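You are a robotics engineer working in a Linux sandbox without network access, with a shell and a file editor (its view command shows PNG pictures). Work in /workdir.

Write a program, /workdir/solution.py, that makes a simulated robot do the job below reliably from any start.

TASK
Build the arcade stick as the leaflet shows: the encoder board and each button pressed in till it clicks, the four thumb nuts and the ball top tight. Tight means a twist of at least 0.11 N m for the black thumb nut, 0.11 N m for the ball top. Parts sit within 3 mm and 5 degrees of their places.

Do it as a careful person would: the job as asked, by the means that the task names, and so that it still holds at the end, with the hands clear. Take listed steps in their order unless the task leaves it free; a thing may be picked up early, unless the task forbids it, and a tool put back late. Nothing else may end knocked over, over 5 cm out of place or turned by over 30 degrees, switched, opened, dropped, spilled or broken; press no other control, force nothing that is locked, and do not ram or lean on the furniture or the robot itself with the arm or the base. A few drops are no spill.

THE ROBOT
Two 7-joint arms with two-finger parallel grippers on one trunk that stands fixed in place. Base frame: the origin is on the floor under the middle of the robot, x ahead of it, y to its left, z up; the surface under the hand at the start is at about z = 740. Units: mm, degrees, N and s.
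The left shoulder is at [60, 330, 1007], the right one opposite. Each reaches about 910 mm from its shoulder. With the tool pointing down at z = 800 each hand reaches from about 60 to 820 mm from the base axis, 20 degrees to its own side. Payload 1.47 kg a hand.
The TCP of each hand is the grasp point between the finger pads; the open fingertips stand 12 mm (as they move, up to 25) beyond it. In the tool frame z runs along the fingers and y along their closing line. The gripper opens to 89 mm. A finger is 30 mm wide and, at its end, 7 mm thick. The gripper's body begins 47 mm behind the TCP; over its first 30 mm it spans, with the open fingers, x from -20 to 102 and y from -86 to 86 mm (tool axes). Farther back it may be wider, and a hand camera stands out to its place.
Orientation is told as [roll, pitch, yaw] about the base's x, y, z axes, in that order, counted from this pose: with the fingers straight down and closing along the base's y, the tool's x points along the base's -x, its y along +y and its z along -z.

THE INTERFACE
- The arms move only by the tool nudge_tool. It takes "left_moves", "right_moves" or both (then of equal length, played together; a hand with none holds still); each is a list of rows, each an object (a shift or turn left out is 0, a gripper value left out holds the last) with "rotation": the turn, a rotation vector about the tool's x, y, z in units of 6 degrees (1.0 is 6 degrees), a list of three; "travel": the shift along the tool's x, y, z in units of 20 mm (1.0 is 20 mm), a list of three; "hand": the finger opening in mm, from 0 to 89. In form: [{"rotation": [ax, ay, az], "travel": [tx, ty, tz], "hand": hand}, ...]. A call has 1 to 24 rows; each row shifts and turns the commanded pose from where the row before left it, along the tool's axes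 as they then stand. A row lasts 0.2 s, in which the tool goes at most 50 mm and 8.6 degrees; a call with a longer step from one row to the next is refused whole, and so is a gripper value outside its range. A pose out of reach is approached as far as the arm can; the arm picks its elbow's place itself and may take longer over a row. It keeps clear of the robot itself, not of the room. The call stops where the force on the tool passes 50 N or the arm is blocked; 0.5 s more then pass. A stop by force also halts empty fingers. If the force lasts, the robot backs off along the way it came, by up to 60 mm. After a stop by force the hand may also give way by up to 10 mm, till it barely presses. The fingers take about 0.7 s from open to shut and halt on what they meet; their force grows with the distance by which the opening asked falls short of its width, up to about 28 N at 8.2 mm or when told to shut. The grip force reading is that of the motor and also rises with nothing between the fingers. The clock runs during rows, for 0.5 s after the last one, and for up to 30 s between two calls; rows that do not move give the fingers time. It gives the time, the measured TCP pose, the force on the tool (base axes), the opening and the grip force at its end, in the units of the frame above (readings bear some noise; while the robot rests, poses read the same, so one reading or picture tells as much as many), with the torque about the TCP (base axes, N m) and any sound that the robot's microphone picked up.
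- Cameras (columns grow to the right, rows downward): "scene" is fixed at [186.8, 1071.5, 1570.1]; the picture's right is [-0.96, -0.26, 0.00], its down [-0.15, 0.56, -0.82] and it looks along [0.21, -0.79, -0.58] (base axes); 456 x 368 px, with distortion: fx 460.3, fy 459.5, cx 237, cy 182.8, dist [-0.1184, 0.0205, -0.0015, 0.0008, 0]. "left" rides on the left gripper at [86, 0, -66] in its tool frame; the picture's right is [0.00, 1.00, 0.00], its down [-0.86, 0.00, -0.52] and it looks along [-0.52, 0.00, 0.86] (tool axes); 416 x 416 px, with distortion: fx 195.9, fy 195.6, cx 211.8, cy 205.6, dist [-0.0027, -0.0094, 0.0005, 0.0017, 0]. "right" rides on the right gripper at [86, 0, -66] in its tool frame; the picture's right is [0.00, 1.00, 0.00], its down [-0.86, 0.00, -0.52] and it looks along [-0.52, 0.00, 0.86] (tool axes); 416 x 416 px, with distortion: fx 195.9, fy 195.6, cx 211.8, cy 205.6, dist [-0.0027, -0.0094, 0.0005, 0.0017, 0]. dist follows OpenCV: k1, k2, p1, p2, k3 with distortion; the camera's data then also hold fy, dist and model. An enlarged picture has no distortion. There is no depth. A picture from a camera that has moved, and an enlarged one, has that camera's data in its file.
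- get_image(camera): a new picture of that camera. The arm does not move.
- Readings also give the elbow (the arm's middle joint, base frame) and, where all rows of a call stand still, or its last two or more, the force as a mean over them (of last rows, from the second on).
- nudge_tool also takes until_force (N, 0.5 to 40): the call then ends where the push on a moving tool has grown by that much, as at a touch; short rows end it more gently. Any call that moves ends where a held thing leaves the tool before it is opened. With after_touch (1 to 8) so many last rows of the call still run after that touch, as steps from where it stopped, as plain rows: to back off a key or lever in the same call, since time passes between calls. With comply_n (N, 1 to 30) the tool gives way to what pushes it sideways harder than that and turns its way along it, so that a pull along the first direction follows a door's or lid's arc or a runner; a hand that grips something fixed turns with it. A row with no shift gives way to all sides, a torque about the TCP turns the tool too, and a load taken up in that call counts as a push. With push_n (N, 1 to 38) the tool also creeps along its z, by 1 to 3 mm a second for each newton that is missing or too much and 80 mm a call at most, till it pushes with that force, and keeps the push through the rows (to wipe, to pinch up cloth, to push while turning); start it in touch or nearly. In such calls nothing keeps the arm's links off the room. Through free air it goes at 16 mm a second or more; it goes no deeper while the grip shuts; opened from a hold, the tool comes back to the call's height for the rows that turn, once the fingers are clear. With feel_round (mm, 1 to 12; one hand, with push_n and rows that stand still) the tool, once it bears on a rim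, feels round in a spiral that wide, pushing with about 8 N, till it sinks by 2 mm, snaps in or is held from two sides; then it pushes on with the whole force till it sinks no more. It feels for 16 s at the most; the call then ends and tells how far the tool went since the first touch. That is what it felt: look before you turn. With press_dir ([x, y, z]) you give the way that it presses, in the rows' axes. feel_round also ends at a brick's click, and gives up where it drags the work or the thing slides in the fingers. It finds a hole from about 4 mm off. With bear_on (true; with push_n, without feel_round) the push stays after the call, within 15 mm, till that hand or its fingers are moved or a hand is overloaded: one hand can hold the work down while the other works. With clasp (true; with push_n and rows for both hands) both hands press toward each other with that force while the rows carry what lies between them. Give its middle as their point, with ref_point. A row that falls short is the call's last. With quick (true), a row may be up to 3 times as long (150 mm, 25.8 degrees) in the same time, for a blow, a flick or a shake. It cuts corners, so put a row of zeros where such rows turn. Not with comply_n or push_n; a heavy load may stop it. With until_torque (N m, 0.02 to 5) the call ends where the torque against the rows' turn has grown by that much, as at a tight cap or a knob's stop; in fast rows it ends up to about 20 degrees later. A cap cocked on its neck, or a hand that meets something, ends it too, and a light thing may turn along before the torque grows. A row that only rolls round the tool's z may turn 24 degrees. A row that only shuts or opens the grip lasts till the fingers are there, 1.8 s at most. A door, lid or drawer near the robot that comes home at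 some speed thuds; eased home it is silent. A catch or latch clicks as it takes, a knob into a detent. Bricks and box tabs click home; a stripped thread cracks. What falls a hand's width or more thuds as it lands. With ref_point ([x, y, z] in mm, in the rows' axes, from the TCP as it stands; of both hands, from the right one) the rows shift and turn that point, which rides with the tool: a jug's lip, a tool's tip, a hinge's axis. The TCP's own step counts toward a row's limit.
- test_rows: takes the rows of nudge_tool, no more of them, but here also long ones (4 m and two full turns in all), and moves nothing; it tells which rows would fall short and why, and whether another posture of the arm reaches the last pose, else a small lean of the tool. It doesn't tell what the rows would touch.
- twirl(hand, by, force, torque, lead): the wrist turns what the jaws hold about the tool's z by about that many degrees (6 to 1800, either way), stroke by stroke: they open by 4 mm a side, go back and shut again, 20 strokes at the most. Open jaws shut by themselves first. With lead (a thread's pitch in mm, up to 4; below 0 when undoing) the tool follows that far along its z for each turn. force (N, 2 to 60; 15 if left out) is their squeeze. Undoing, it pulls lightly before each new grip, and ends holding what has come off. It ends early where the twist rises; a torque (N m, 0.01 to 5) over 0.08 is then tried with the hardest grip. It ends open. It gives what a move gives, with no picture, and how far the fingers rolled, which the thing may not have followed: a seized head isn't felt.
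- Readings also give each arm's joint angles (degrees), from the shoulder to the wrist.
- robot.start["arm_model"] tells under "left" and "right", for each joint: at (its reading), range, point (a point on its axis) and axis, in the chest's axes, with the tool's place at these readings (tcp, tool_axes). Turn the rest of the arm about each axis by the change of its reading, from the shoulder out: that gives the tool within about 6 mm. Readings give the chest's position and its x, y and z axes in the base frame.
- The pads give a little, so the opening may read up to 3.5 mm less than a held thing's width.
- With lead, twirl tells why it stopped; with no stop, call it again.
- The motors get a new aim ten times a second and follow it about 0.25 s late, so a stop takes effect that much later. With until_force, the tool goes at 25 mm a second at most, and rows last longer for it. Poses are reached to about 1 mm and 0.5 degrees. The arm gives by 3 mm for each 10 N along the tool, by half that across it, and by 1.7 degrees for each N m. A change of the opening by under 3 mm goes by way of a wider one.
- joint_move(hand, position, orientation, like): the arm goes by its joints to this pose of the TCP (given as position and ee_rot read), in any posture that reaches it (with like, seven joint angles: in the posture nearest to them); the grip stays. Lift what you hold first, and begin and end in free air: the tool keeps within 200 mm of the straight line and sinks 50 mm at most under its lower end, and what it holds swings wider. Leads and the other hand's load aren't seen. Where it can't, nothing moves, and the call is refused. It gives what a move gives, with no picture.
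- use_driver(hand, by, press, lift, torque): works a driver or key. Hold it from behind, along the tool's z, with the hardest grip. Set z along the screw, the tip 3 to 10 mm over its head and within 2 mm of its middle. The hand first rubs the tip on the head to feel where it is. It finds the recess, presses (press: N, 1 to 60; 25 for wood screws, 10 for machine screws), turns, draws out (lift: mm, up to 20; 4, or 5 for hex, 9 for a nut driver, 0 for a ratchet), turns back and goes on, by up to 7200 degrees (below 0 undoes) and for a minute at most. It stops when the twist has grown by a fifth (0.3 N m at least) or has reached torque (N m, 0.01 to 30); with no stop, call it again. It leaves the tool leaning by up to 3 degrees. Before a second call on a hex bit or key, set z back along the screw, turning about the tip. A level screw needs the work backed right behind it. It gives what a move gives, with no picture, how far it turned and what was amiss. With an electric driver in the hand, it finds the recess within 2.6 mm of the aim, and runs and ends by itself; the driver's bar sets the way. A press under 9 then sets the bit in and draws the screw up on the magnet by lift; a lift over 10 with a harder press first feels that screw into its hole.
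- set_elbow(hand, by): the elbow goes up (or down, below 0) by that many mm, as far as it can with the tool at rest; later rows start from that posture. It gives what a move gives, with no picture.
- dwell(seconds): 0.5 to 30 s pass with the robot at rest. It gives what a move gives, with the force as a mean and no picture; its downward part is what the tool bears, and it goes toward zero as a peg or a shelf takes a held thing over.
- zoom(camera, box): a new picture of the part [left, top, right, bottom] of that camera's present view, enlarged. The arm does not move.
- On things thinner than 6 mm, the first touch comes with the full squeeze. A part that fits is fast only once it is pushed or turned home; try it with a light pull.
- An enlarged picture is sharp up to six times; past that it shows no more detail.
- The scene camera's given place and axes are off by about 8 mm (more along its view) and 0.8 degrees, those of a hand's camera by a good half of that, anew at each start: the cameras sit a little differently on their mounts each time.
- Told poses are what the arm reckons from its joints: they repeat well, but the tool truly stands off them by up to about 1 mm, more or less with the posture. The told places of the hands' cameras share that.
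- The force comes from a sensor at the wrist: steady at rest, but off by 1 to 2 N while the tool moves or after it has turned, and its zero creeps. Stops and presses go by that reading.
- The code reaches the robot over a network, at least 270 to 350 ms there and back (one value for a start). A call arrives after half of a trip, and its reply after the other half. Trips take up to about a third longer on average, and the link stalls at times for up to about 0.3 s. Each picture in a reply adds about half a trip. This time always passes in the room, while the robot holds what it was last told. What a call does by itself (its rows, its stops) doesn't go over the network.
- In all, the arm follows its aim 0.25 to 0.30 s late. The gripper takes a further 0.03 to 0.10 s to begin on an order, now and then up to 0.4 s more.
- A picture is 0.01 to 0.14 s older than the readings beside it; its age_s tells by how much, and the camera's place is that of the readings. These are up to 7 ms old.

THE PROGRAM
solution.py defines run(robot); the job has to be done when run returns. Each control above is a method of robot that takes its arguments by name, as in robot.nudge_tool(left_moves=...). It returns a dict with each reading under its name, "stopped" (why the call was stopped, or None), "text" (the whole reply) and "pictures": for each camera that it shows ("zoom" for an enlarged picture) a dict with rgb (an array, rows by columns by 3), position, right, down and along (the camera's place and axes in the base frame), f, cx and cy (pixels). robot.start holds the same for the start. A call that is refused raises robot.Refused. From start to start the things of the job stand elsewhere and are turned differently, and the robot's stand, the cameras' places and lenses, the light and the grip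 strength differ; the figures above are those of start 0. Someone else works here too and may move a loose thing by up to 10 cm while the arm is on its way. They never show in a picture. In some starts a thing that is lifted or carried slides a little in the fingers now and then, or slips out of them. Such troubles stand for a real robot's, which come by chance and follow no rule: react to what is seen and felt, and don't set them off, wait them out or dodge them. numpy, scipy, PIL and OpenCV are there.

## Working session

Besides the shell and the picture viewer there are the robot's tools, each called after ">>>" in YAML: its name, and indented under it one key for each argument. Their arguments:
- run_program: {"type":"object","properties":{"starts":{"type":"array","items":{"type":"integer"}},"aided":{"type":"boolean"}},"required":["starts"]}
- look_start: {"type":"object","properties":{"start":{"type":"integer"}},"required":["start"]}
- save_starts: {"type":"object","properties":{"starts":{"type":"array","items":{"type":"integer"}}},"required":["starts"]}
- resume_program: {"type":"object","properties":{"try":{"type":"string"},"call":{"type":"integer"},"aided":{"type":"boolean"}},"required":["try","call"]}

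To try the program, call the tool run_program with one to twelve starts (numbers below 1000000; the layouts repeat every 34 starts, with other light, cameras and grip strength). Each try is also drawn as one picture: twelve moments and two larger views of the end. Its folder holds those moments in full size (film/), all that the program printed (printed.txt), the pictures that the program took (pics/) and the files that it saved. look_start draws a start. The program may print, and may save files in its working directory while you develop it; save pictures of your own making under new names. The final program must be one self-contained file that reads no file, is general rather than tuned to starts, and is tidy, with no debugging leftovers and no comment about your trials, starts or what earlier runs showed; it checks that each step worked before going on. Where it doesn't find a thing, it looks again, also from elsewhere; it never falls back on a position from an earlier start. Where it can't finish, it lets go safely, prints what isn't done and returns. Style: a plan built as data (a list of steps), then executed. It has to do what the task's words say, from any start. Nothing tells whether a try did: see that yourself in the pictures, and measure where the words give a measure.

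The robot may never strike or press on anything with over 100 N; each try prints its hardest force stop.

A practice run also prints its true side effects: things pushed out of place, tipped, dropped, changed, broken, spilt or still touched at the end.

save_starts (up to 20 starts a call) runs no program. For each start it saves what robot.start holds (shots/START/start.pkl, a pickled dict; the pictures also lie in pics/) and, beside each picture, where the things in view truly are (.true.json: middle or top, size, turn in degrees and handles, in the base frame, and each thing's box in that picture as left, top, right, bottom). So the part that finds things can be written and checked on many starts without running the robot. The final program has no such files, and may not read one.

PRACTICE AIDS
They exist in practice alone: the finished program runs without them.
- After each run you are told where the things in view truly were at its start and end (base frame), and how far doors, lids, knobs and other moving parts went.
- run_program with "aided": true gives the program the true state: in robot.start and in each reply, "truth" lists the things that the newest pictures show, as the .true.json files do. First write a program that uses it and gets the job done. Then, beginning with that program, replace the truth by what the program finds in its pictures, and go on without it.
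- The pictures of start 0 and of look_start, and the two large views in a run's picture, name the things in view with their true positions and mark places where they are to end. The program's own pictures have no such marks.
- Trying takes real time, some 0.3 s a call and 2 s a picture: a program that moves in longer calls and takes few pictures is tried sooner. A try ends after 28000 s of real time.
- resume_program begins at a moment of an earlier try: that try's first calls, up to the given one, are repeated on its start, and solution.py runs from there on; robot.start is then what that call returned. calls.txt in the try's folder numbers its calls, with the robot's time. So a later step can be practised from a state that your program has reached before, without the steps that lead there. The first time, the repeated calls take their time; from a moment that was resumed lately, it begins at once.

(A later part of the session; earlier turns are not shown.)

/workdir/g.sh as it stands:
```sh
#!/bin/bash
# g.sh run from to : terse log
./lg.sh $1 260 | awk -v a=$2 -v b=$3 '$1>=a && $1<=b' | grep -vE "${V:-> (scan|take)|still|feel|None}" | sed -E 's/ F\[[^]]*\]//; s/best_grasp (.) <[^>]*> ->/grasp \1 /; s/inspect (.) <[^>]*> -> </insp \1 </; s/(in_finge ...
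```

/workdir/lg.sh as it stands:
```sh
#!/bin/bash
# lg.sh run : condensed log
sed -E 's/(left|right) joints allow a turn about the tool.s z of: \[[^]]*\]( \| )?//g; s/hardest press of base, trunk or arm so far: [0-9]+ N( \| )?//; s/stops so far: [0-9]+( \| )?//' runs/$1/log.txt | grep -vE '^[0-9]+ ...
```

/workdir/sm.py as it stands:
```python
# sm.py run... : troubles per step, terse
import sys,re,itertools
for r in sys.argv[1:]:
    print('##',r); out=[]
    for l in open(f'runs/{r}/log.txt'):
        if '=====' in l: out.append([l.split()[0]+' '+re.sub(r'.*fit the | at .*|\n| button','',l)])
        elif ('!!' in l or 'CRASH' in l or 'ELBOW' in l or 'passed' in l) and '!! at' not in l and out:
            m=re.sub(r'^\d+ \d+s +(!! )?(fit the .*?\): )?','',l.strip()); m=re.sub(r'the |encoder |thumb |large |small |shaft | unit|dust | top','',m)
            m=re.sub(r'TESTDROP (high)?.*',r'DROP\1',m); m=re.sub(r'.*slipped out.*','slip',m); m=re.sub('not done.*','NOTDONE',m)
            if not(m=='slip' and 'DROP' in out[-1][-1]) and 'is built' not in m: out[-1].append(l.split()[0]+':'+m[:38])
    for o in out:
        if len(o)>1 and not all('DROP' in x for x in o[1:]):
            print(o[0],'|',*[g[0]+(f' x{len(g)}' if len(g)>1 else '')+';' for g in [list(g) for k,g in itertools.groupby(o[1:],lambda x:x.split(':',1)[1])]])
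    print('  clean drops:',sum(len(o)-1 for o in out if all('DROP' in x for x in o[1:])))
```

>>> run_program:
  starts: [128,89,62,37,51,45,58,81,49,39,41,36]

```text
start 128: the program ran to its end; ended at 2242 s after 910 calls; force stops 0; side effects: none; picture: runs/031_start128/film.png
truly, at the start (base frame, mm): lever unit middle [550.0, -161.0, 797.0], turned 24.0 degrees; button panel middle [408.0, 395.0, 774.0], turned 0.0 degrees; shaft sleeve middle [252.0, 109.0, 767.0], turned 28.0 degrees; dust washer middle [286.0, -5.0, 764.0], turned -90.0 degrees; encoder board middle [449.0, -300.0, 754.0], turned -62.0 degrees; black thumb nut middle [251.0, 68.0, 758.0], turned -133.0 degrees; black thumb nut middle [203.0, 314.0, 748.0], turned -66.0 degrees; black thumb nut middle [546.0, 132.0, 758.0], turned -66.0 degrees; black thumb nut middle [483.0, 267.0, 758.0], turned -91.0 degrees; large button middle [421.0, -85.0, 764.0], turned -114.0 degrees; large button middle [516.0, -330.0, 753.0], turned 179.0 degrees; large button middle [440.0, -156.0, 764.0], turned -93.0 degrees; large button middle [624.0, -163.0, 753.0], turned 98.0 degrees; large button middle [311.0, -121.0, 764.0], turned 30.0 degrees; large button middle [272.0, -62.0, 764.0], turned -163.0 degrees; large button middle [361.0, -298.0, 764.0], turned 117.0 degrees
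truly, at the end (base frame, mm): lever unit middle [428.0, 183.0, 802.0], turned 91.0 degrees; button panel middle [432.0, 105.0, 807.0], turned -90.0 degrees; shaft sleeve middle [427.0, 183.0, 821.0], turned 28.0 degrees; dust washer middle [427.0, 183.0, 810.0], turned -90.0 degrees; encoder board middle [432.0, 63.0, 767.0], turned -90.0 degrees; black thumb nut middle [505.0, -12.0, 816.0], turned 157.0 degrees; black thumb nut middle [505.0, 224.0, 816.0], turned -113.0 degrees; black thumb nut middle [359.0, -13.0, 816.0], turned 24.0 degrees; black thumb nut middle [359.0, 223.0, 816.0], turned -79.0 degrees; large button middle [393.0, 119.0, 804.0], turned -124.0 degrees; large button middle [432.0, 119.0, 804.0], turned -136.0 degrees; large button middle [446.0, 82.0, 804.0], turned -91.0 degrees; large button middle [407.0, 82.0, 804.0], turned 105.0 degrees; large button middle [407.0, 45.0, 804.0], turned 15.0 degrees; large button middle [446.0, 45.0, 804.0], turned -162.0 degrees; large button middle [441.0, 8.0, 804.0], turned 118.0 degrees

start 89: the program ran to its end; ended at 2574 s after 1048 calls; force stops 0; side effects: none; picture: runs/031_start89/film.png
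truly, at the start (base frame, mm): lever unit middle [524.0, -122.0, 797.0], turned 10.0 degrees; button panel middle [408.0, 395.0, 774.0], turned 0.0 degrees; shaft sleeve middle [369.0, -50.0, 767.0], turned -28.0 degrees; dust washer middle [286.0, -5.0, 764.0], turned -90.0 degrees; encoder board middle [342.0, -220.0, 759.0], turned -24.0 degrees; black thumb nut middle [222.0, 304.0, 748.0], turned -86.0 degrees; black thumb nut middle [253.0, 242.0, 758.0], turned -49.0 degrees; black thumb nut middle [343.0, -135.0, 758.0], turned 38.0 degrees; black thumb nut middle [223.0, 57.0, 747.0], turned -54.0 degrees; large button middle [452.0, -67.0, 764.0], turned -86.0 degrees; large button middle [391.0, -95.0, 764.0], turned -101.0 degrees; large button middle [621.0, -268.0, 753.0], turned 104.0 degrees; large button middle [383.0, -328.0, 753.0], turned -15.0 degrees; large button middle [251.0, -243.0, 764.0], turned -16.0 degrees; large button middle [560.0, -27.0, 764.0], turned -10.0 degrees; large button middle [614.0, -181.0, 753.0], turned -125.0 degrees
truly, at the end (base frame, mm): lever unit middle [428.0, 183.0, 802.0], turned 1.0 degrees; button panel middle [432.0, 104.0, 807.0], turned -90.0 degrees; shaft sleeve middle [428.0, 183.0, 821.0], turned -28.0 degrees; dust washer middle [429.0, 182.0, 810.0], turned -90.0 degrees; encoder board middle [432.0, 63.0, 767.0], turned -90.0 degrees; black thumb nut middle [505.0, 223.0, 816.0], turned -43.0 degrees; black thumb nut middle [360.0, -13.0, 816.0], turned -110.0 degrees; black thumb nut middle [359.0, 223.0, 816.0], turned 28.0 degrees; black thumb nut middle [506.0, -13.0, 816.0], turned -155.0 degrees; large button middle [432.0, 118.0, 804.0], turned -86.0 degrees; large button middle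 [393.0, 118.0, 804.0], turned -102.0 degrees; large button middle [446.0, 81.0, 804.0], turned 126.0 degrees; large button middle [407.0, 81.0, 804.0], turned -13.0 degrees; large button middle [447.0, 44.0, 804.0], turned -19.0 degrees; large button middle [408.0, 44.0, 804.0], turned -29.0 degrees; large button middle [441.0, 7.0, 804.0], turned -123.0 degrees

start 62: the program ran to its end; ended at 498 s after 208 calls; force stops 0; side effects: none; picture: runs/031_start62/film.png
truly, at the start (base frame, mm): lever unit middle [510.0, -159.0, 797.0], turned 87.0 degrees; button panel middle [408.0, 395.0, 774.0], turned 0.0 degrees; shaft sleeve middle [220.0, 69.0, 747.0], turned 91.0 degrees; dust washer middle [286.0, -5.0, 764.0], turned -90.0 degrees; encoder board middle [594.0, -303.0, 750.0], turned -141.0 degrees; black thumb nut middle [223.0, 312.0, 747.0], turned -83.0 degrees; black thumb nut middle [387.0, 286.0, 758.0], turned -120.0 degrees; black thumb nut middle [558.0, 204.0, 758.0], turned 78.0 degrees; black thumb nut middle [288.0, -109.0, 758.0], turned -105.0 degrees; large button middle [376.0, -124.0, 764.0], turned -67.0 degrees; large button middle [594.0, -139.0, 753.0], turned 20.0 degrees; large button middle [328.0, -264.0, 764.0], turned 5.0 degrees; large button middle [339.0, -210.0, 764.0], turned -100.0 degrees; large button middle [507.0, -352.0, 753.0], turned -36.0 degrees; large button middle [249.0, 211.0, 764.0], turned 106.0 degrees; large button middle [449.0, -136.0, 764.0], turned -162.0 degrees
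truly, at the end (base frame, mm): lever unit middle [510.0, -159.0, 797.0], turned 87.0 degrees; button panel middle [408.0, 395.0, 774.0], turned 0.0 degrees; shaft sleeve middle [220.0, 69.0, 747.0], turned 91.0 degrees; dust washer middle [286.0, -5.0, 764.0], turned -90.0 degrees; encoder board middle [594.0, -303.0, 750.0], turned -140.0 degrees; black thumb nut middle [223.0, 312.0, 747.0], turned -83.0 degrees; black thumb nut middle [387.0, 286.0, 758.0], turned -120.0 degrees; black thumb nut middle [558.0, 204.0, 758.0], turned 78.0 degrees; black thumb nut middle [288.0, -109.0, 758.0], turned -105.0 degrees; large button middle [376.0, -124.0, 764.0], turned -67.0 degrees; large button middle [594.0, -139.0, 753.0], turned 20.0 degrees; large button middle [328.0, -264.0, 764.0], turned 5.0 degrees; large button middle [339.0, -210.0, 764.0], turned -99.0 degrees; large button middle [507.0, -352.0, 753.0], turned -36.0 degrees; large button middle [249.0, 211.0, 764.0], turned 106.0 degrees; large button middle [449.0, -136.0, 764.0], turned -162.0 degrees

start 37: the program ran to its end; ended at 3237 s after 1288 calls; force stops 0; side effects: none; picture: runs/031_start37/film.png
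truly, at the start (base frame, mm): lever unit middle [686.0, -282.0, 786.0], turned 67.0 degrees; button panel middle [458.0, 345.0, 774.0], turned 0.0 degrees; shaft sleeve middle [393.0, -123.0, 767.0], turned 135.0 degrees; dust washer middle [336.0, -55.0, 764.0], turned -90.0 degrees; encoder board middle [612.0, -331.0, 759.0], turned -88.0 degrees; black thumb nut middle [556.0, 213.0, 758.0], turned 142.0 degrees; black thumb nut middle [356.0, -139.0, 758.0], turned 75.0 degrees; black thumb nut middle [314.0, 124.0, 758.0], turned -70.0 degrees; black thumb nut middle [487.0, 359.0, 758.0], turned -80.0 degrees; large button middle [323.0, -214.0, 764.0], turned -11.0 degrees; large button middle [379.0, -272.0, 764.0], turned 53.0 degrees; large button middle [608.0, -48.0, 764.0], turned -68.0 degrees; large button middle [584.0, -143.0, 764.0], turned -98.0 degrees; large button middle [308.0, -300.0, 764.0], turned -84.0 degrees; large button middle [387.0, -204.0, 764.0], turned 149.0 degrees; large button middle [291.0, -132.0, 764.0], turned -91.0 degrees
truly, at the end (base frame, mm): lever unit middle [478.0, 133.0, 802.0], turned 91.0 degrees; button panel middle [482.0, 55.0, 807.0], turned -89.0 degrees; shaft sleeve middle [478.0, 133.0, 821.0], turned 136.0 degrees; dust washer middle [478.0, 133.0, 810.0], turned -90.0 degrees; encoder board middle [482.0, 14.0, 767.0], turned -89.0 degrees; black thumb nut middle [556.0, -62.0, 816.0], turned 12.0 degrees; black thumb nut middle [410.0, -63.0, 816.0], turned 25.0 degrees; black thumb nut middle [409.0, 173.0, 816.0], turned -66.0 degrees; black thumb nut middle [555.0, 174.0, 816.0], turned -125.0 degrees; large button middle [443.0, 69.0, 804.0], turned -3.0 degrees; large button middle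 [482.0, 69.0, 804.0], turned 87.0 degrees; large button middle [497.0, 32.0, 804.0], turned -102.0 degrees; large button middle [458.0, 32.0, 804.0], turned -95.0 degrees; large button middle [497.0, -5.0, 804.0], turned -86.0 degrees; large button middle [458.0, -5.0, 804.0], turned 140.0 degrees; large button middle [491.0, -42.0, 804.0], turned -85.0 degrees

start 51: the program ran to its end; ended at 2797 s after 1085 calls; force stops 0; side effects: none; picture: runs/031_start51/film.png
truly, at the start (base frame, mm): lever unit middle [614.0, -261.0, 786.0], turned 6.0 degrees; button panel middle [408.0, 395.0, 774.0], turned 0.0 degrees; shaft sleeve middle [335.0, -195.0, 767.0], turned -65.0 degrees; dust washer middle [286.0, -5.0, 764.0], turned -90.0 degrees; encoder board middle [520.0, -111.0, 759.0], turned 96.0 degrees; black thumb nut middle [201.0, 11.0, 747.0], turned -13.0 degrees; black thumb nut middle [451.0, -102.0, 758.0], turned 83.0 degrees; black thumb nut middle [271.0, 297.0, 758.0], turned 52.0 degrees; black thumb nut middle [406.0, 269.0, 758.0], turned 157.0 degrees; large button middle [416.0, -260.0, 764.0], turned -115.0 degrees; large button middle [538.0, -286.0, 764.0], turned -139.0 degrees; large button middle [329.0, -296.0, 764.0], turned 108.0 degrees; large button middle [334.0, -85.0, 764.0], turned -31.0 degrees; large button middle [269.0, -223.0, 764.0], turned 87.0 degrees; large button middle [551.0, -23.0, 764.0], turned -13.0 degrees; large button middle [249.0, -106.0, 764.0], turned -177.0 degrees
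truly, at the end (base frame, mm): lever unit middle [428.0, 183.0, 802.0], turned 1.0 degrees; button panel middle [432.0, 104.0, 807.0], turned -90.0 degrees; shaft sleeve middle [428.0, 183.0, 821.0], turned -64.0 degrees; dust washer middle [428.0, 183.0, 810.0], turned -91.0 degrees; encoder board middle [432.0, 63.0, 767.0], turned 90.0 degrees; black thumb nut middle [505.0, 222.0, 816.0], turned 12.0 degrees; black thumb nut middle [504.0, -14.0, 816.0], turned 8.0 degrees; black thumb nut middle [359.0, 223.0, 816.0], turned 33.0 degrees; black thumb nut middle [358.0, -13.0, 816.0], turned 8.0 degrees; large button middle [393.0, 118.0, 804.0], turned -118.0 degrees; large button middle [432.0, 118.0, 804.0], turned -150.0 degrees; large button middle [445.0, 81.0, 804.0], turned 139.0 degrees; large button middle [406.0, 81.0, 804.0], turned -31.0 degrees; large button middle [445.0, 44.0, 804.0], turned 88.0 degrees; large button middle [406.0, 44.0, 804.0], turned -27.0 degrees; large button middle [439.0, 7.0, 804.0], turned -174.0 degrees

start 45: the program ran to its end; ended at 623 s after 244 calls; force stops 0; side effects: none; picture: runs/031_start45/film.png
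truly, at the start (base frame, mm): lever unit middle [604.0, -196.0, 797.0], turned 71.0 degrees; button panel middle [458.0, 345.0, 774.0], turned 0.0 degrees; shaft sleeve middle [549.0, -99.0, 767.0], turned 144.0 degrees; dust washer middle [336.0, -55.0, 764.0], turned -90.0 degrees; encoder board middle [356.0, -354.0, 754.0], turned -106.0 degrees; black thumb nut middle [253.0, 84.0, 747.0], turned 78.0 degrees; black thumb nut middle [370.0, 221.0, 758.0], turned 35.0 degrees; black thumb nut middle [295.0, 308.0, 758.0], turned -142.0 degrees; black thumb nut middle [610.0, -52.0, 758.0], turned 111.0 degrees; large button middle [418.0, -241.0, 764.0], turned -80.0 degrees; large button middle [683.0, -356.0, 753.0], turned 169.0 degrees; large button middle [445.0, -138.0, 764.0], turned 178.0 degrees; large button middle [577.0, -372.0, 753.0], turned 157.0 degrees; large button middle [512.0, -194.0, 764.0], turned -26.0 degrees; large button middle [557.0, -289.0, 764.0], turned -160.0 degrees; large button middle [336.0, -207.0, 764.0], turned 178.0 degrees
truly, at the end (base frame, mm): lever unit middle [480.0, 133.0, 802.0], turned 90.0 degrees; button panel middle [486.0, 109.0, 814.0], turned -70.0 degrees; shaft sleeve middle [549.0, -99.0, 767.0], turned 144.0 degrees; dust washer middle [336.0, -55.0, 764.0], turned -90.0 degrees; encoder board middle [483.0, 13.0, 767.0], turned -90.0 degrees; black thumb nut middle [253.0, 84.0, 747.0], turned 78.0 degrees; black thumb nut middle [370.0, 221.0, 758.0], turned 35.0 degrees; black thumb nut middle [295.0, 308.0, 758.0], turned -142.0 degrees; black thumb nut middle [610.0, -52.0, 758.0], turned 111.0 degrees; large button middle [418.0, -241.0, 764.0], turned -80.0 degrees; large button middle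 [683.0, -356.0, 753.0], turned 169.0 degrees; large button middle [445.0, -138.0, 764.0], turned 178.0 degrees; large button middle [577.0, -372.0, 753.0], turned 157.0 degrees; large button middle [512.0, -194.0, 764.0], turned -26.0 degrees; large button middle [557.0, -289.0, 764.0], turned -160.0 degrees; large button middle [336.0, -207.0, 764.0], turned 178.0 degrees

start 58: the program ran to its end; ended at 2376 s after 995 calls; force stops 0; side effects: none; picture: runs/031_start58/film.png
truly, at the start (base frame, mm): lever unit middle [305.0, -267.0, 797.0], turned -37.0 degrees; button panel middle [458.0, 345.0, 774.0], turned 0.0 degrees; shaft sleeve middle [346.0, 190.0, 767.0], turned 159.0 degrees; dust washer middle [336.0, -55.0, 764.0], turned -90.0 degrees; encoder board middle [600.0, -353.0, 755.0], turned -22.0 degrees; black thumb nut middle [271.0, 203.0, 747.0], turned -65.0 degrees; black thumb nut middle [289.0, 113.0, 758.0], turned 149.0 degrees; black thumb nut middle [336.0, -115.0, 758.0], turned 164.0 degrees; black thumb nut middle [290.0, 235.0, 758.0], turned -5.0 degrees; large button middle [303.0, -401.0, 753.0], turned -178.0 degrees; large button middle [525.0, -196.0, 764.0], turned -179.0 degrees; large button middle [614.0, -241.0, 764.0], turned 72.0 degrees; large button middle [377.0, -387.0, 755.0], turned -168.0 degrees; large button middle [445.0, -335.0, 764.0], turned -174.0 degrees; large button middle [561.0, -123.0, 764.0], turned 128.0 degrees; large button middle [468.0, -144.0, 764.0], turned -10.0 degrees
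truly, at the end (base frame, mm): lever unit middle [478.0, 133.0, 802.0], turned 1.0 degrees; button panel middle [482.0, 54.0, 807.0], turned -90.0 degrees; shaft sleeve middle [478.0, 133.0, 821.0], turned 169.0 degrees; dust washer middle [479.0, 133.0, 810.0], turned -90.0 degrees; encoder board middle [482.0, 13.0, 767.0], turned 90.0 degrees; black thumb nut middle [409.0, -63.0, 816.0], turned -26.0 degrees; black thumb nut middle [555.0, 173.0, 816.0], turned 115.0 degrees; black thumb nut middle [409.0, 173.0, 816.0], turned -170.0 degrees; black thumb nut middle [555.0, -63.0, 816.0], turned -33.0 degrees; large button middle [482.0, 68.0, 804.0], turned -123.0 degrees; large button middle [443.0, 68.0, 804.0], turned -179.0 degrees; large button middle [457.0, 31.0, 804.0], turned 71.0 degrees; large button middle [496.0, 31.0, 804.0], turned 25.0 degrees; large button middle [496.0, -6.0, 804.0], turned -173.0 degrees; large button middle [457.0, -6.0, 804.0], turned 124.0 degrees; large button middle [451.0, -43.0, 804.0], turned -8.0 degrees

start 81: the program ran to its end; ended at 2318 s after 974 calls; force stops 0; side effects: none; picture: runs/031_start81/film.png
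truly, at the start (base frame, mm): lever unit middle [527.0, -18.0, 797.0], turned 81.0 degrees; button panel middle [408.0, 445.0, 774.0], turned 0.0 degrees; shaft sleeve middle [321.0, 337.0, 767.0], turned -1.0 degrees; dust washer middle [286.0, 45.0, 764.0], turned -90.0 degrees; encoder board middle [264.0, -44.0, 759.0], turned 86.0 degrees; black thumb nut middle [223.0, 69.0, 747.0], turned -35.0 degrees; black thumb nut middle [294.0, 94.0, 758.0], turned -179.0 degrees; black thumb nut middle [245.0, 409.0, 758.0], turned -36.0 degrees; black thumb nut middle [315.0, 199.0, 758.0], turned -139.0 degrees; large button middle [323.0, -22.0, 764.0], turned 60.0 degrees; large button middle [254.0, -241.0, 764.0], turned 91.0 degrees; large button middle [601.0, -193.0, 755.0], turned -55.0 degrees; large button middle [459.0, -141.0, 764.0], turned -116.0 degrees; large button middle [522.0, -126.0, 764.0], turned 83.0 degrees; large button middle [399.0, -130.0, 764.0], turned -144.0 degrees; large button middle [600.0, -113.0, 753.0], turned 59.0 degrees
truly, at the end (base frame, mm): lever unit middle [428.0, 233.0, 802.0], turned 91.0 degrees; button panel middle [433.0, 155.0, 807.0], turned -90.0 degrees; shaft sleeve middle [428.0, 233.0, 821.0], turned 24.0 degrees; dust washer middle [428.0, 233.0, 810.0], turned -90.0 degrees; encoder board middle [432.0, 113.0, 767.0], turned 90.0 degrees; black thumb nut middle [360.0, 37.0, 816.0], turned -30.0 degrees; black thumb nut middle [358.0, 273.0, 816.0], turned 180.0 degrees; black thumb nut middle [504.0, 274.0, 816.0], turned 152.0 degrees; black thumb nut middle [506.0, 38.0, 816.0], turned -149.0 degrees; large button middle [394.0, 169.0, 804.0], turned 63.0 degrees; large button middle [433.0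, 169.0, 804.0], turned 124.0 degrees; large button middle [447.0, 132.0, 804.0], turned -153.0 degrees; large button middle [408.0, 132.0, 804.0], turned -117.0 degrees; large button middle [408.0, 95.0, 804.0], turned 78.0 degrees; large button middle [447.0, 95.0, 804.0], turned -146.0 degrees; large button middle [441.0, 58.0, 804.0], turned 59.0 degrees

start 49: the program ran to its end; ended at 2288 s after 980 calls; force stops 0; side effects: none; picture: runs/031_start49/film.png
truly, at the start (base frame, mm): lever unit middle [534.0, -75.0, 797.0], turned -76.0 degrees; button panel middle [408.0, 395.0, 774.0], turned 0.0 degrees; shaft sleeve middle [366.0, 270.0, 767.0], turned 34.0 degrees; dust washer middle [286.0, -5.0, 764.0], turned -90.0 degrees; encoder board middle [606.0, -230.0, 748.0], turned 83.0 degrees; black thumb nut middle [516.0, 269.0, 758.0], turned 121.0 degrees; black thumb nut middle [563.0, 251.0, 758.0], turned -6.0 degrees; black thumb nut middle [226.0, 45.0, 747.0], turned 20.0 degrees; black thumb nut middle [552.0, 138.0, 758.0], turned -118.0 degrees; large button middle [250.0, 115.0, 764.0], turned -168.0 degrees; large button middle [528.0, -175.0, 764.0], turned -151.0 degrees; large button middle [458.0, -111.0, 764.0], turned 22.0 degrees; large button middle [471.0, -323.0, 755.0], turned 169.0 degrees; large button middle [403.0, -199.0, 764.0], turned 167.0 degrees; large button middle [372.0, -343.0, 753.0], turned 50.0 degrees; large button middle [270.0, -216.0, 764.0], turned 47.0 degrees
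truly, at the end (base frame, mm): lever unit middle [427.0, 183.0, 802.0], turned -89.0 degrees; button panel middle [432.0, 105.0, 807.0], turned -89.0 degrees; shaft sleeve middle [427.0, 183.0, 821.0], turned 35.0 degrees; dust washer middle [427.0, 183.0, 810.0], turned -89.0 degrees; encoder board middle [432.0, 63.0, 767.0], turned 90.0 degrees; black thumb nut middle [358.0, 223.0, 816.0], turned 77.0 degrees; black thumb nut middle [360.0, -13.0, 816.0], turned -80.0 degrees; black thumb nut middle [506.0, -12.0, 816.0], turned -43.0 degrees; black thumb nut middle [504.0, 224.0, 816.0], turned -104.0 degrees; large button middle [393.0, 119.0, 804.0], turned -169.0 degrees; large button middle [432.0, 119.0, 804.0], turned -103.0 degrees; large button middle [407.0, 82.0, 804.0], turned 21.0 degrees; large button middle [446.0, 82.0, 804.0], turned 65.0 degrees; large button middle [408.0, 45.0, 804.0], turned 166.0 degrees; large button middle [447.0, 45.0, 804.0], turned 39.0 degrees; large button middle [402.0, 8.0, 804.0], turned 35.0 degrees

start 39: the program ran to its end; ended at 930 s after 388 calls; force stops 0; side effects: none; picture: runs/031_start39/film.png
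truly, at the start (base frame, mm): lever unit middle [529.0, -130.0, 797.0], turned -166.0 degrees; button panel middle [408.0, 395.0, 774.0], turned 0.0 degrees; shaft sleeve middle [325.0, 163.0, 767.0], turned -85.0 degrees; dust washer middle [286.0, -5.0, 764.0], turned -90.0 degrees; encoder board middle [608.0, -182.0, 749.0], turned 80.0 degrees; black thumb nut middle [416.0, 284.0, 758.0], turned 65.0 degrees; black thumb nut middle [203.0, 333.0, 747.0], turned -158.0 degrees; black thumb nut middle [315.0, 295.0, 758.0], turned 52.0 degrees; black thumb nut middle [239.0, -70.0, 758.0], turned 127.0 degrees; large button middle [560.0, 47.0, 764.0], turned 61.0 degrees; large button middle [601.0, -288.0, 753.0], turned 26.0 degrees; large button middle [265.0, 93.0, 764.0], turned -23.0 degrees; large button middle [478.0, -212.0, 764.0], turned 179.0 degrees; large button middle [412.0, -269.0, 764.0], turned 36.0 degrees; large button middle [319.0, -203.0, 764.0], turned 17.0 degrees; large button middle [208.0, -229.0, 755.0], turned 127.0 degrees
truly, at the end (base frame, mm): lever unit middle [428.0, 184.0, 802.0], turned -180.0 degrees; button panel middle [433.0, 105.0, 807.0], turned -90.0 degrees; shaft sleeve middle [325.0, 163.0, 767.0], turned -85.0 degrees; dust washer middle [286.0, -5.0, 764.0], turned -90.0 degrees; encoder board middle [432.0, 63.0, 767.0], turned 90.0 degrees; black thumb nut middle [359.0, 223.0, 816.0], turned 88.0 degrees; black thumb nut middle [203.0, 333.0, 747.0], turned -158.0 degrees; black thumb nut middle [315.0, 295.0, 758.0], turned 52.0 degrees; black thumb nut middle [239.0, -70.0, 758.0], turned 127.0 degrees; large button middle [560.0, 47.0, 764.0], turned 61.0 degrees; large button middle [601.0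, -288.0, 753.0], turned 26.0 degrees; large button middle [265.0, 93.0, 764.0], turned -23.0 degrees; large button middle [478.0, -212.0, 764.0], turned 179.0 degrees; large button middle [412.0, -269.0, 764.0], turned 36.0 degrees; large button middle [319.0, -203.0, 764.0], turned 17.0 degrees; large button middle [208.0, -229.0, 755.0], turned 127.0 degrees

start 41: the program ran to its end; ended at 2306 s after 892 calls; force stops 0; side effects: none; picture: runs/031_start41/film.png
truly, at the start (base frame, mm): lever unit middle [520.0, -175.0, 797.0], turned -62.0 degrees; button panel middle [408.0, 345.0, 774.0], turned 0.0 degrees; shaft sleeve middle [320.0, 176.0, 767.0], turned -134.0 degrees; dust washer middle [286.0, -55.0, 764.0], turned -90.0 degrees; encoder board middle [536.0, -275.0, 765.0], turned -90.0 degrees; black thumb nut middle [320.0, 234.0, 758.0], turned 172.0 degrees; black thumb nut middle [224.0, -78.0, 747.0], turned 140.0 degrees; black thumb nut middle [243.0, 245.0, 758.0], turned -67.0 degrees; black thumb nut middle [252.0, 128.0, 758.0], turned 109.0 degrees; large button middle [397.0, -375.0, 753.0], turned -31.0 degrees; large button middle [547.0, -394.0, 753.0], turned 78.0 degrees; large button middle [399.0, -177.0, 764.0], turned 15.0 degrees; large button middle [461.0, -250.0, 764.0], turned -19.0 degrees; large button middle [620.0, -328.0, 753.0], turned 85.0 degrees; large button middle [621.0, -227.0, 753.0], turned 81.0 degrees; large button middle [247.0, -331.0, 764.0], turned 156.0 degrees
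truly, at the end (base frame, mm): lever unit middle [427.0, 133.0, 802.0], turned 1.0 degrees; button panel middle [432.0, 54.0, 807.0], turned -89.0 degrees; shaft sleeve middle [427.0, 133.0, 821.0], turned -132.0 degrees; dust washer middle [427.0, 133.0, 810.0], turned -89.0 degrees; encoder board middle [432.0, 13.0, 767.0], turned -90.0 degrees; black thumb nut middle [506.0, -63.0, 816.0], turned 68.0 degrees; black thumb nut middle [504.0, 173.0, 816.0], turned 85.0 degrees; black thumb nut middle [360.0, -64.0, 816.0], turned -127.0 degrees; black thumb nut middle [358.0, 172.0, 816.0], turned 102.0 degrees; large button middle [393.0, 68.0, 804.0], turned -34.0 degrees; large button middle [432.0, 68.0, 804.0], turned -169.0 degrees; large button middle [446.0, 31.0, 804.0], turned 11.0 degrees; large button middle [407.0, 31.0, 804.0], turned -18.0 degrees; large button middle [447.0, -6.0, 804.0], turned 82.0 degrees; large button middle [408.0, -6.0, 804.0], turned 79.0 degrees; large button middle [441.0, -43.0, 804.0], turned 157.0 degrees

start 36: the program ran to its end; ended at 2454 s after 1001 calls; force stops 0; side effects: none; picture: runs/031_start36/film.png
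truly, at the start (base frame, mm): lever unit middle [608.0, -272.0, 786.0], turned 3.0 degrees; button panel middle [408.0, 395.0, 774.0], turned 0.0 degrees; shaft sleeve middle [400.0, -148.0, 767.0], turned 8.0 degrees; dust washer middle [286.0, -5.0, 764.0], turned -90.0 degrees; encoder board middle [534.0, -126.0, 759.0], turned -83.0 degrees; black thumb nut middle [209.0, 73.0, 747.0], turned 102.0 degrees; black thumb nut middle [512.0, 270.0, 758.0], turned -112.0 degrees; black thumb nut middle [294.0, 278.0, 758.0], turned -60.0 degrees; black thumb nut middle [546.0, 273.0, 758.0], turned 64.0 degrees; large button middle [634.0, -201.0, 753.0], turned 27.0 degrees; large button middle [243.0, -266.0, 764.0], turned -24.0 degrees; large button middle [551.0, -2.0, 764.0], turned -88.0 degrees; large button middle [462.0, -66.0, 764.0], turned -162.0 degrees; large button middle [288.0, -128.0, 764.0], turned -143.0 degrees; large button middle [342.0, -231.0, 764.0], turned -20.0 degrees; large button middle [450.0, -324.0, 753.0], turned -158.0 degrees
truly, at the end (base frame, mm): lever unit middle [427.0, 183.0, 802.0], turned 92.0 degrees; button panel middle [431.0, 106.0, 807.0], turned -89.0 degrees; shaft sleeve middle [427.0, 183.0, 821.0], turned 28.0 degrees; dust washer middle [426.0, 183.0, 810.0], turned -90.0 degrees; encoder board middle [432.0, 64.0, 767.0], turned -89.0 degrees; black thumb nut middle [503.0, 224.0, 816.0], turned -129.0 degrees; black thumb nut middle [357.0, 223.0, 816.0], turned 33.0 degrees; black thumb nut middle [360.0, -13.0, 816.0], turned -120.0 degrees; black thumb nut middle [506.0, -12.0, 816.0], turned -78.0 degrees; large button middle [392.0, 119.0, 804.0], turned 30.0 degrees; large button middle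 [431.0, 120.0, 804.0], turned -22.0 degrees; large button middle [445.0, 83.0, 804.0], turned -102.0 degrees; large button middle [406.0, 82.0, 804.0], turned -175.0 degrees; large button middle [446.0, 46.0, 804.0], turned -139.0 degrees; large button middle [407.0, 45.0, 804.0], turned -16.0 degrees; large button middle [401.0, 8.0, 804.0], turned -157.0 degrees
```

```bash
cd /workdir; ls; ls runs | tail -30
```

```text
__pycache__
bt.py
build.sh
dbg.py
dev.py
ds.py
e.py
endv.py
ev.py
f.sh
fake.py
g.sh
lg.sh
lint.py
mont.py
my
pics
rc.py
runs
shots
sim.py
sims.sh
sm.py
solution.py
src
src_v019
src_v024
src_v025
src_v026
src_v029
src_v031
start0
sub.py
t.py
tw.py
v.py
vw.py
x1.py
x2.py
x_ball.py
x_clasp.py
x_data.py
x_drop.py
x_drop2.py
x_flip.py
x_hand.py
x_pan.py
x_rec.py
x_rec2.py
x_rest.py
x_self.py
x_w.py
xbase.py
xlib.py
031_start36
031_start37
031_start39
031_start41
031_start45
031_start49
031_start51
031_start58
031_start62
031_start81
031_start89
sim0
sim11
sim17
sim18
sim19
sim2
sim20
sim21
sim23
sim24
sim26
sim28
sim29
sim3
sim33
sim4
sim5
sim6
sim8
```

```bash
cd /workdir; python3 sm.py $(ls runs | grep 031_) 2>&1 | cut -c1-220 | head -150
```

```text
## 031_start128
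  clean drops: 0
## 031_start36
110 button panel | 143:hands were stopped with panel: stopped x2;
  clean drops: 0
## 031_start37
169 lever unit | 185:lever has slid in fingers;
492 thumb nut | 616:nut is no longer where it was seen;
822 blue large | 835:slip;
1149 shaft sleeve | 1175:sleeve does not sit in its seat;
  clean drops: 0
## 031_start39
53 encoder board | 70:board has slid in fingers x2;
130 lever unit | 145:lever has slid in fingers;
302 thumb nut | 309:nut is out of reach x8; 388:NOTDONE;
  clean drops: 0
## 031_start41
172 thumb nut | 181:nut is no longer where it was seen;
  clean drops: 0
## 031_start45
138 button panel | 182:hands were stopped with panel: stopped; 199:panel did not lie flat x7; 244:NOTDONE;
  clean drops: 0
## 031_start49
0 0 0s ===== find the case and the parts cpu 0 | 4:find case and parts: right arm was sto;
  clean drops: 0
## 031_start51
407 thumb nut | 429:slip;
795 small | 812:slip x2;
  clean drops: 0
## 031_start58
  clean drops: 0
## 031_start62
53 encoder board | 65:fingers met something beside board x8; 208:NOTDONE;
  clean drops: 0
## 031_start81
111 button panel | 143:hands were stopped with panel: stopped;
410 thumb nut | 424:slip;
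569 red large | 607:slip;
  clean drops: 0
## 031_start89
  clean drops: 0
```

```bash
cd /workdir; W=200 ./g.sh 031_start62 50 110; for r in $(ls runs | grep 031_); do echo $r $(grep -c 'heard: snap' runs/$r/log.txt); done | tr '\n' ' '
```

```text
53 140s ===== encoder board at (0, -42) cpu 49
58 154s insp R < encoder [593.9 -302.5 749.7] t21 0.80> 
58 154s grasp R G([611. -299.5 771.2]y-140.7t24 c37.9 gap-3.7 o48) 
65 169s !! encoder board at (0, -42): the fingers met something beside the encoder board
65 169s > recover 
70 178s > move_case [432.5 105.4 805.9]y-0.1t0
78 200s insp R < encoder [594.1 -302.5 750.4] t22 0.86> 
78 200s grasp R G([594.8 -303.3 769.8]y-140.6t0 c35.9 gap-3.1 o56) 
85 215s !! encoder board at (0, -42): the fingers met something beside the encoder board
85 215s > recover 
90 223s > move_case [432.4 105.6 805.9]y-0.1t0
98 243s insp R < encoder [593.8 -302.6 750.1] t22 0.76> 
98 243s grasp R G([610.9 -299.6 771.6]y39.3t24 c45.9 gap-3.6 o48) 
105 260s !! encoder board at (0, -42): the fingers met something beside the encoder board
105 260s > recover 
110 270s > move_case [432.4 105.1 805.9]y-0.1t0

031_start128 11 031_start36 11 031_start37 11 031_start39 1 031_start41 11 031_start45 1 031_start49 11 031_start51 11 031_start58 11 031_start62 0 031_start81 11 031_start89 11 
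```

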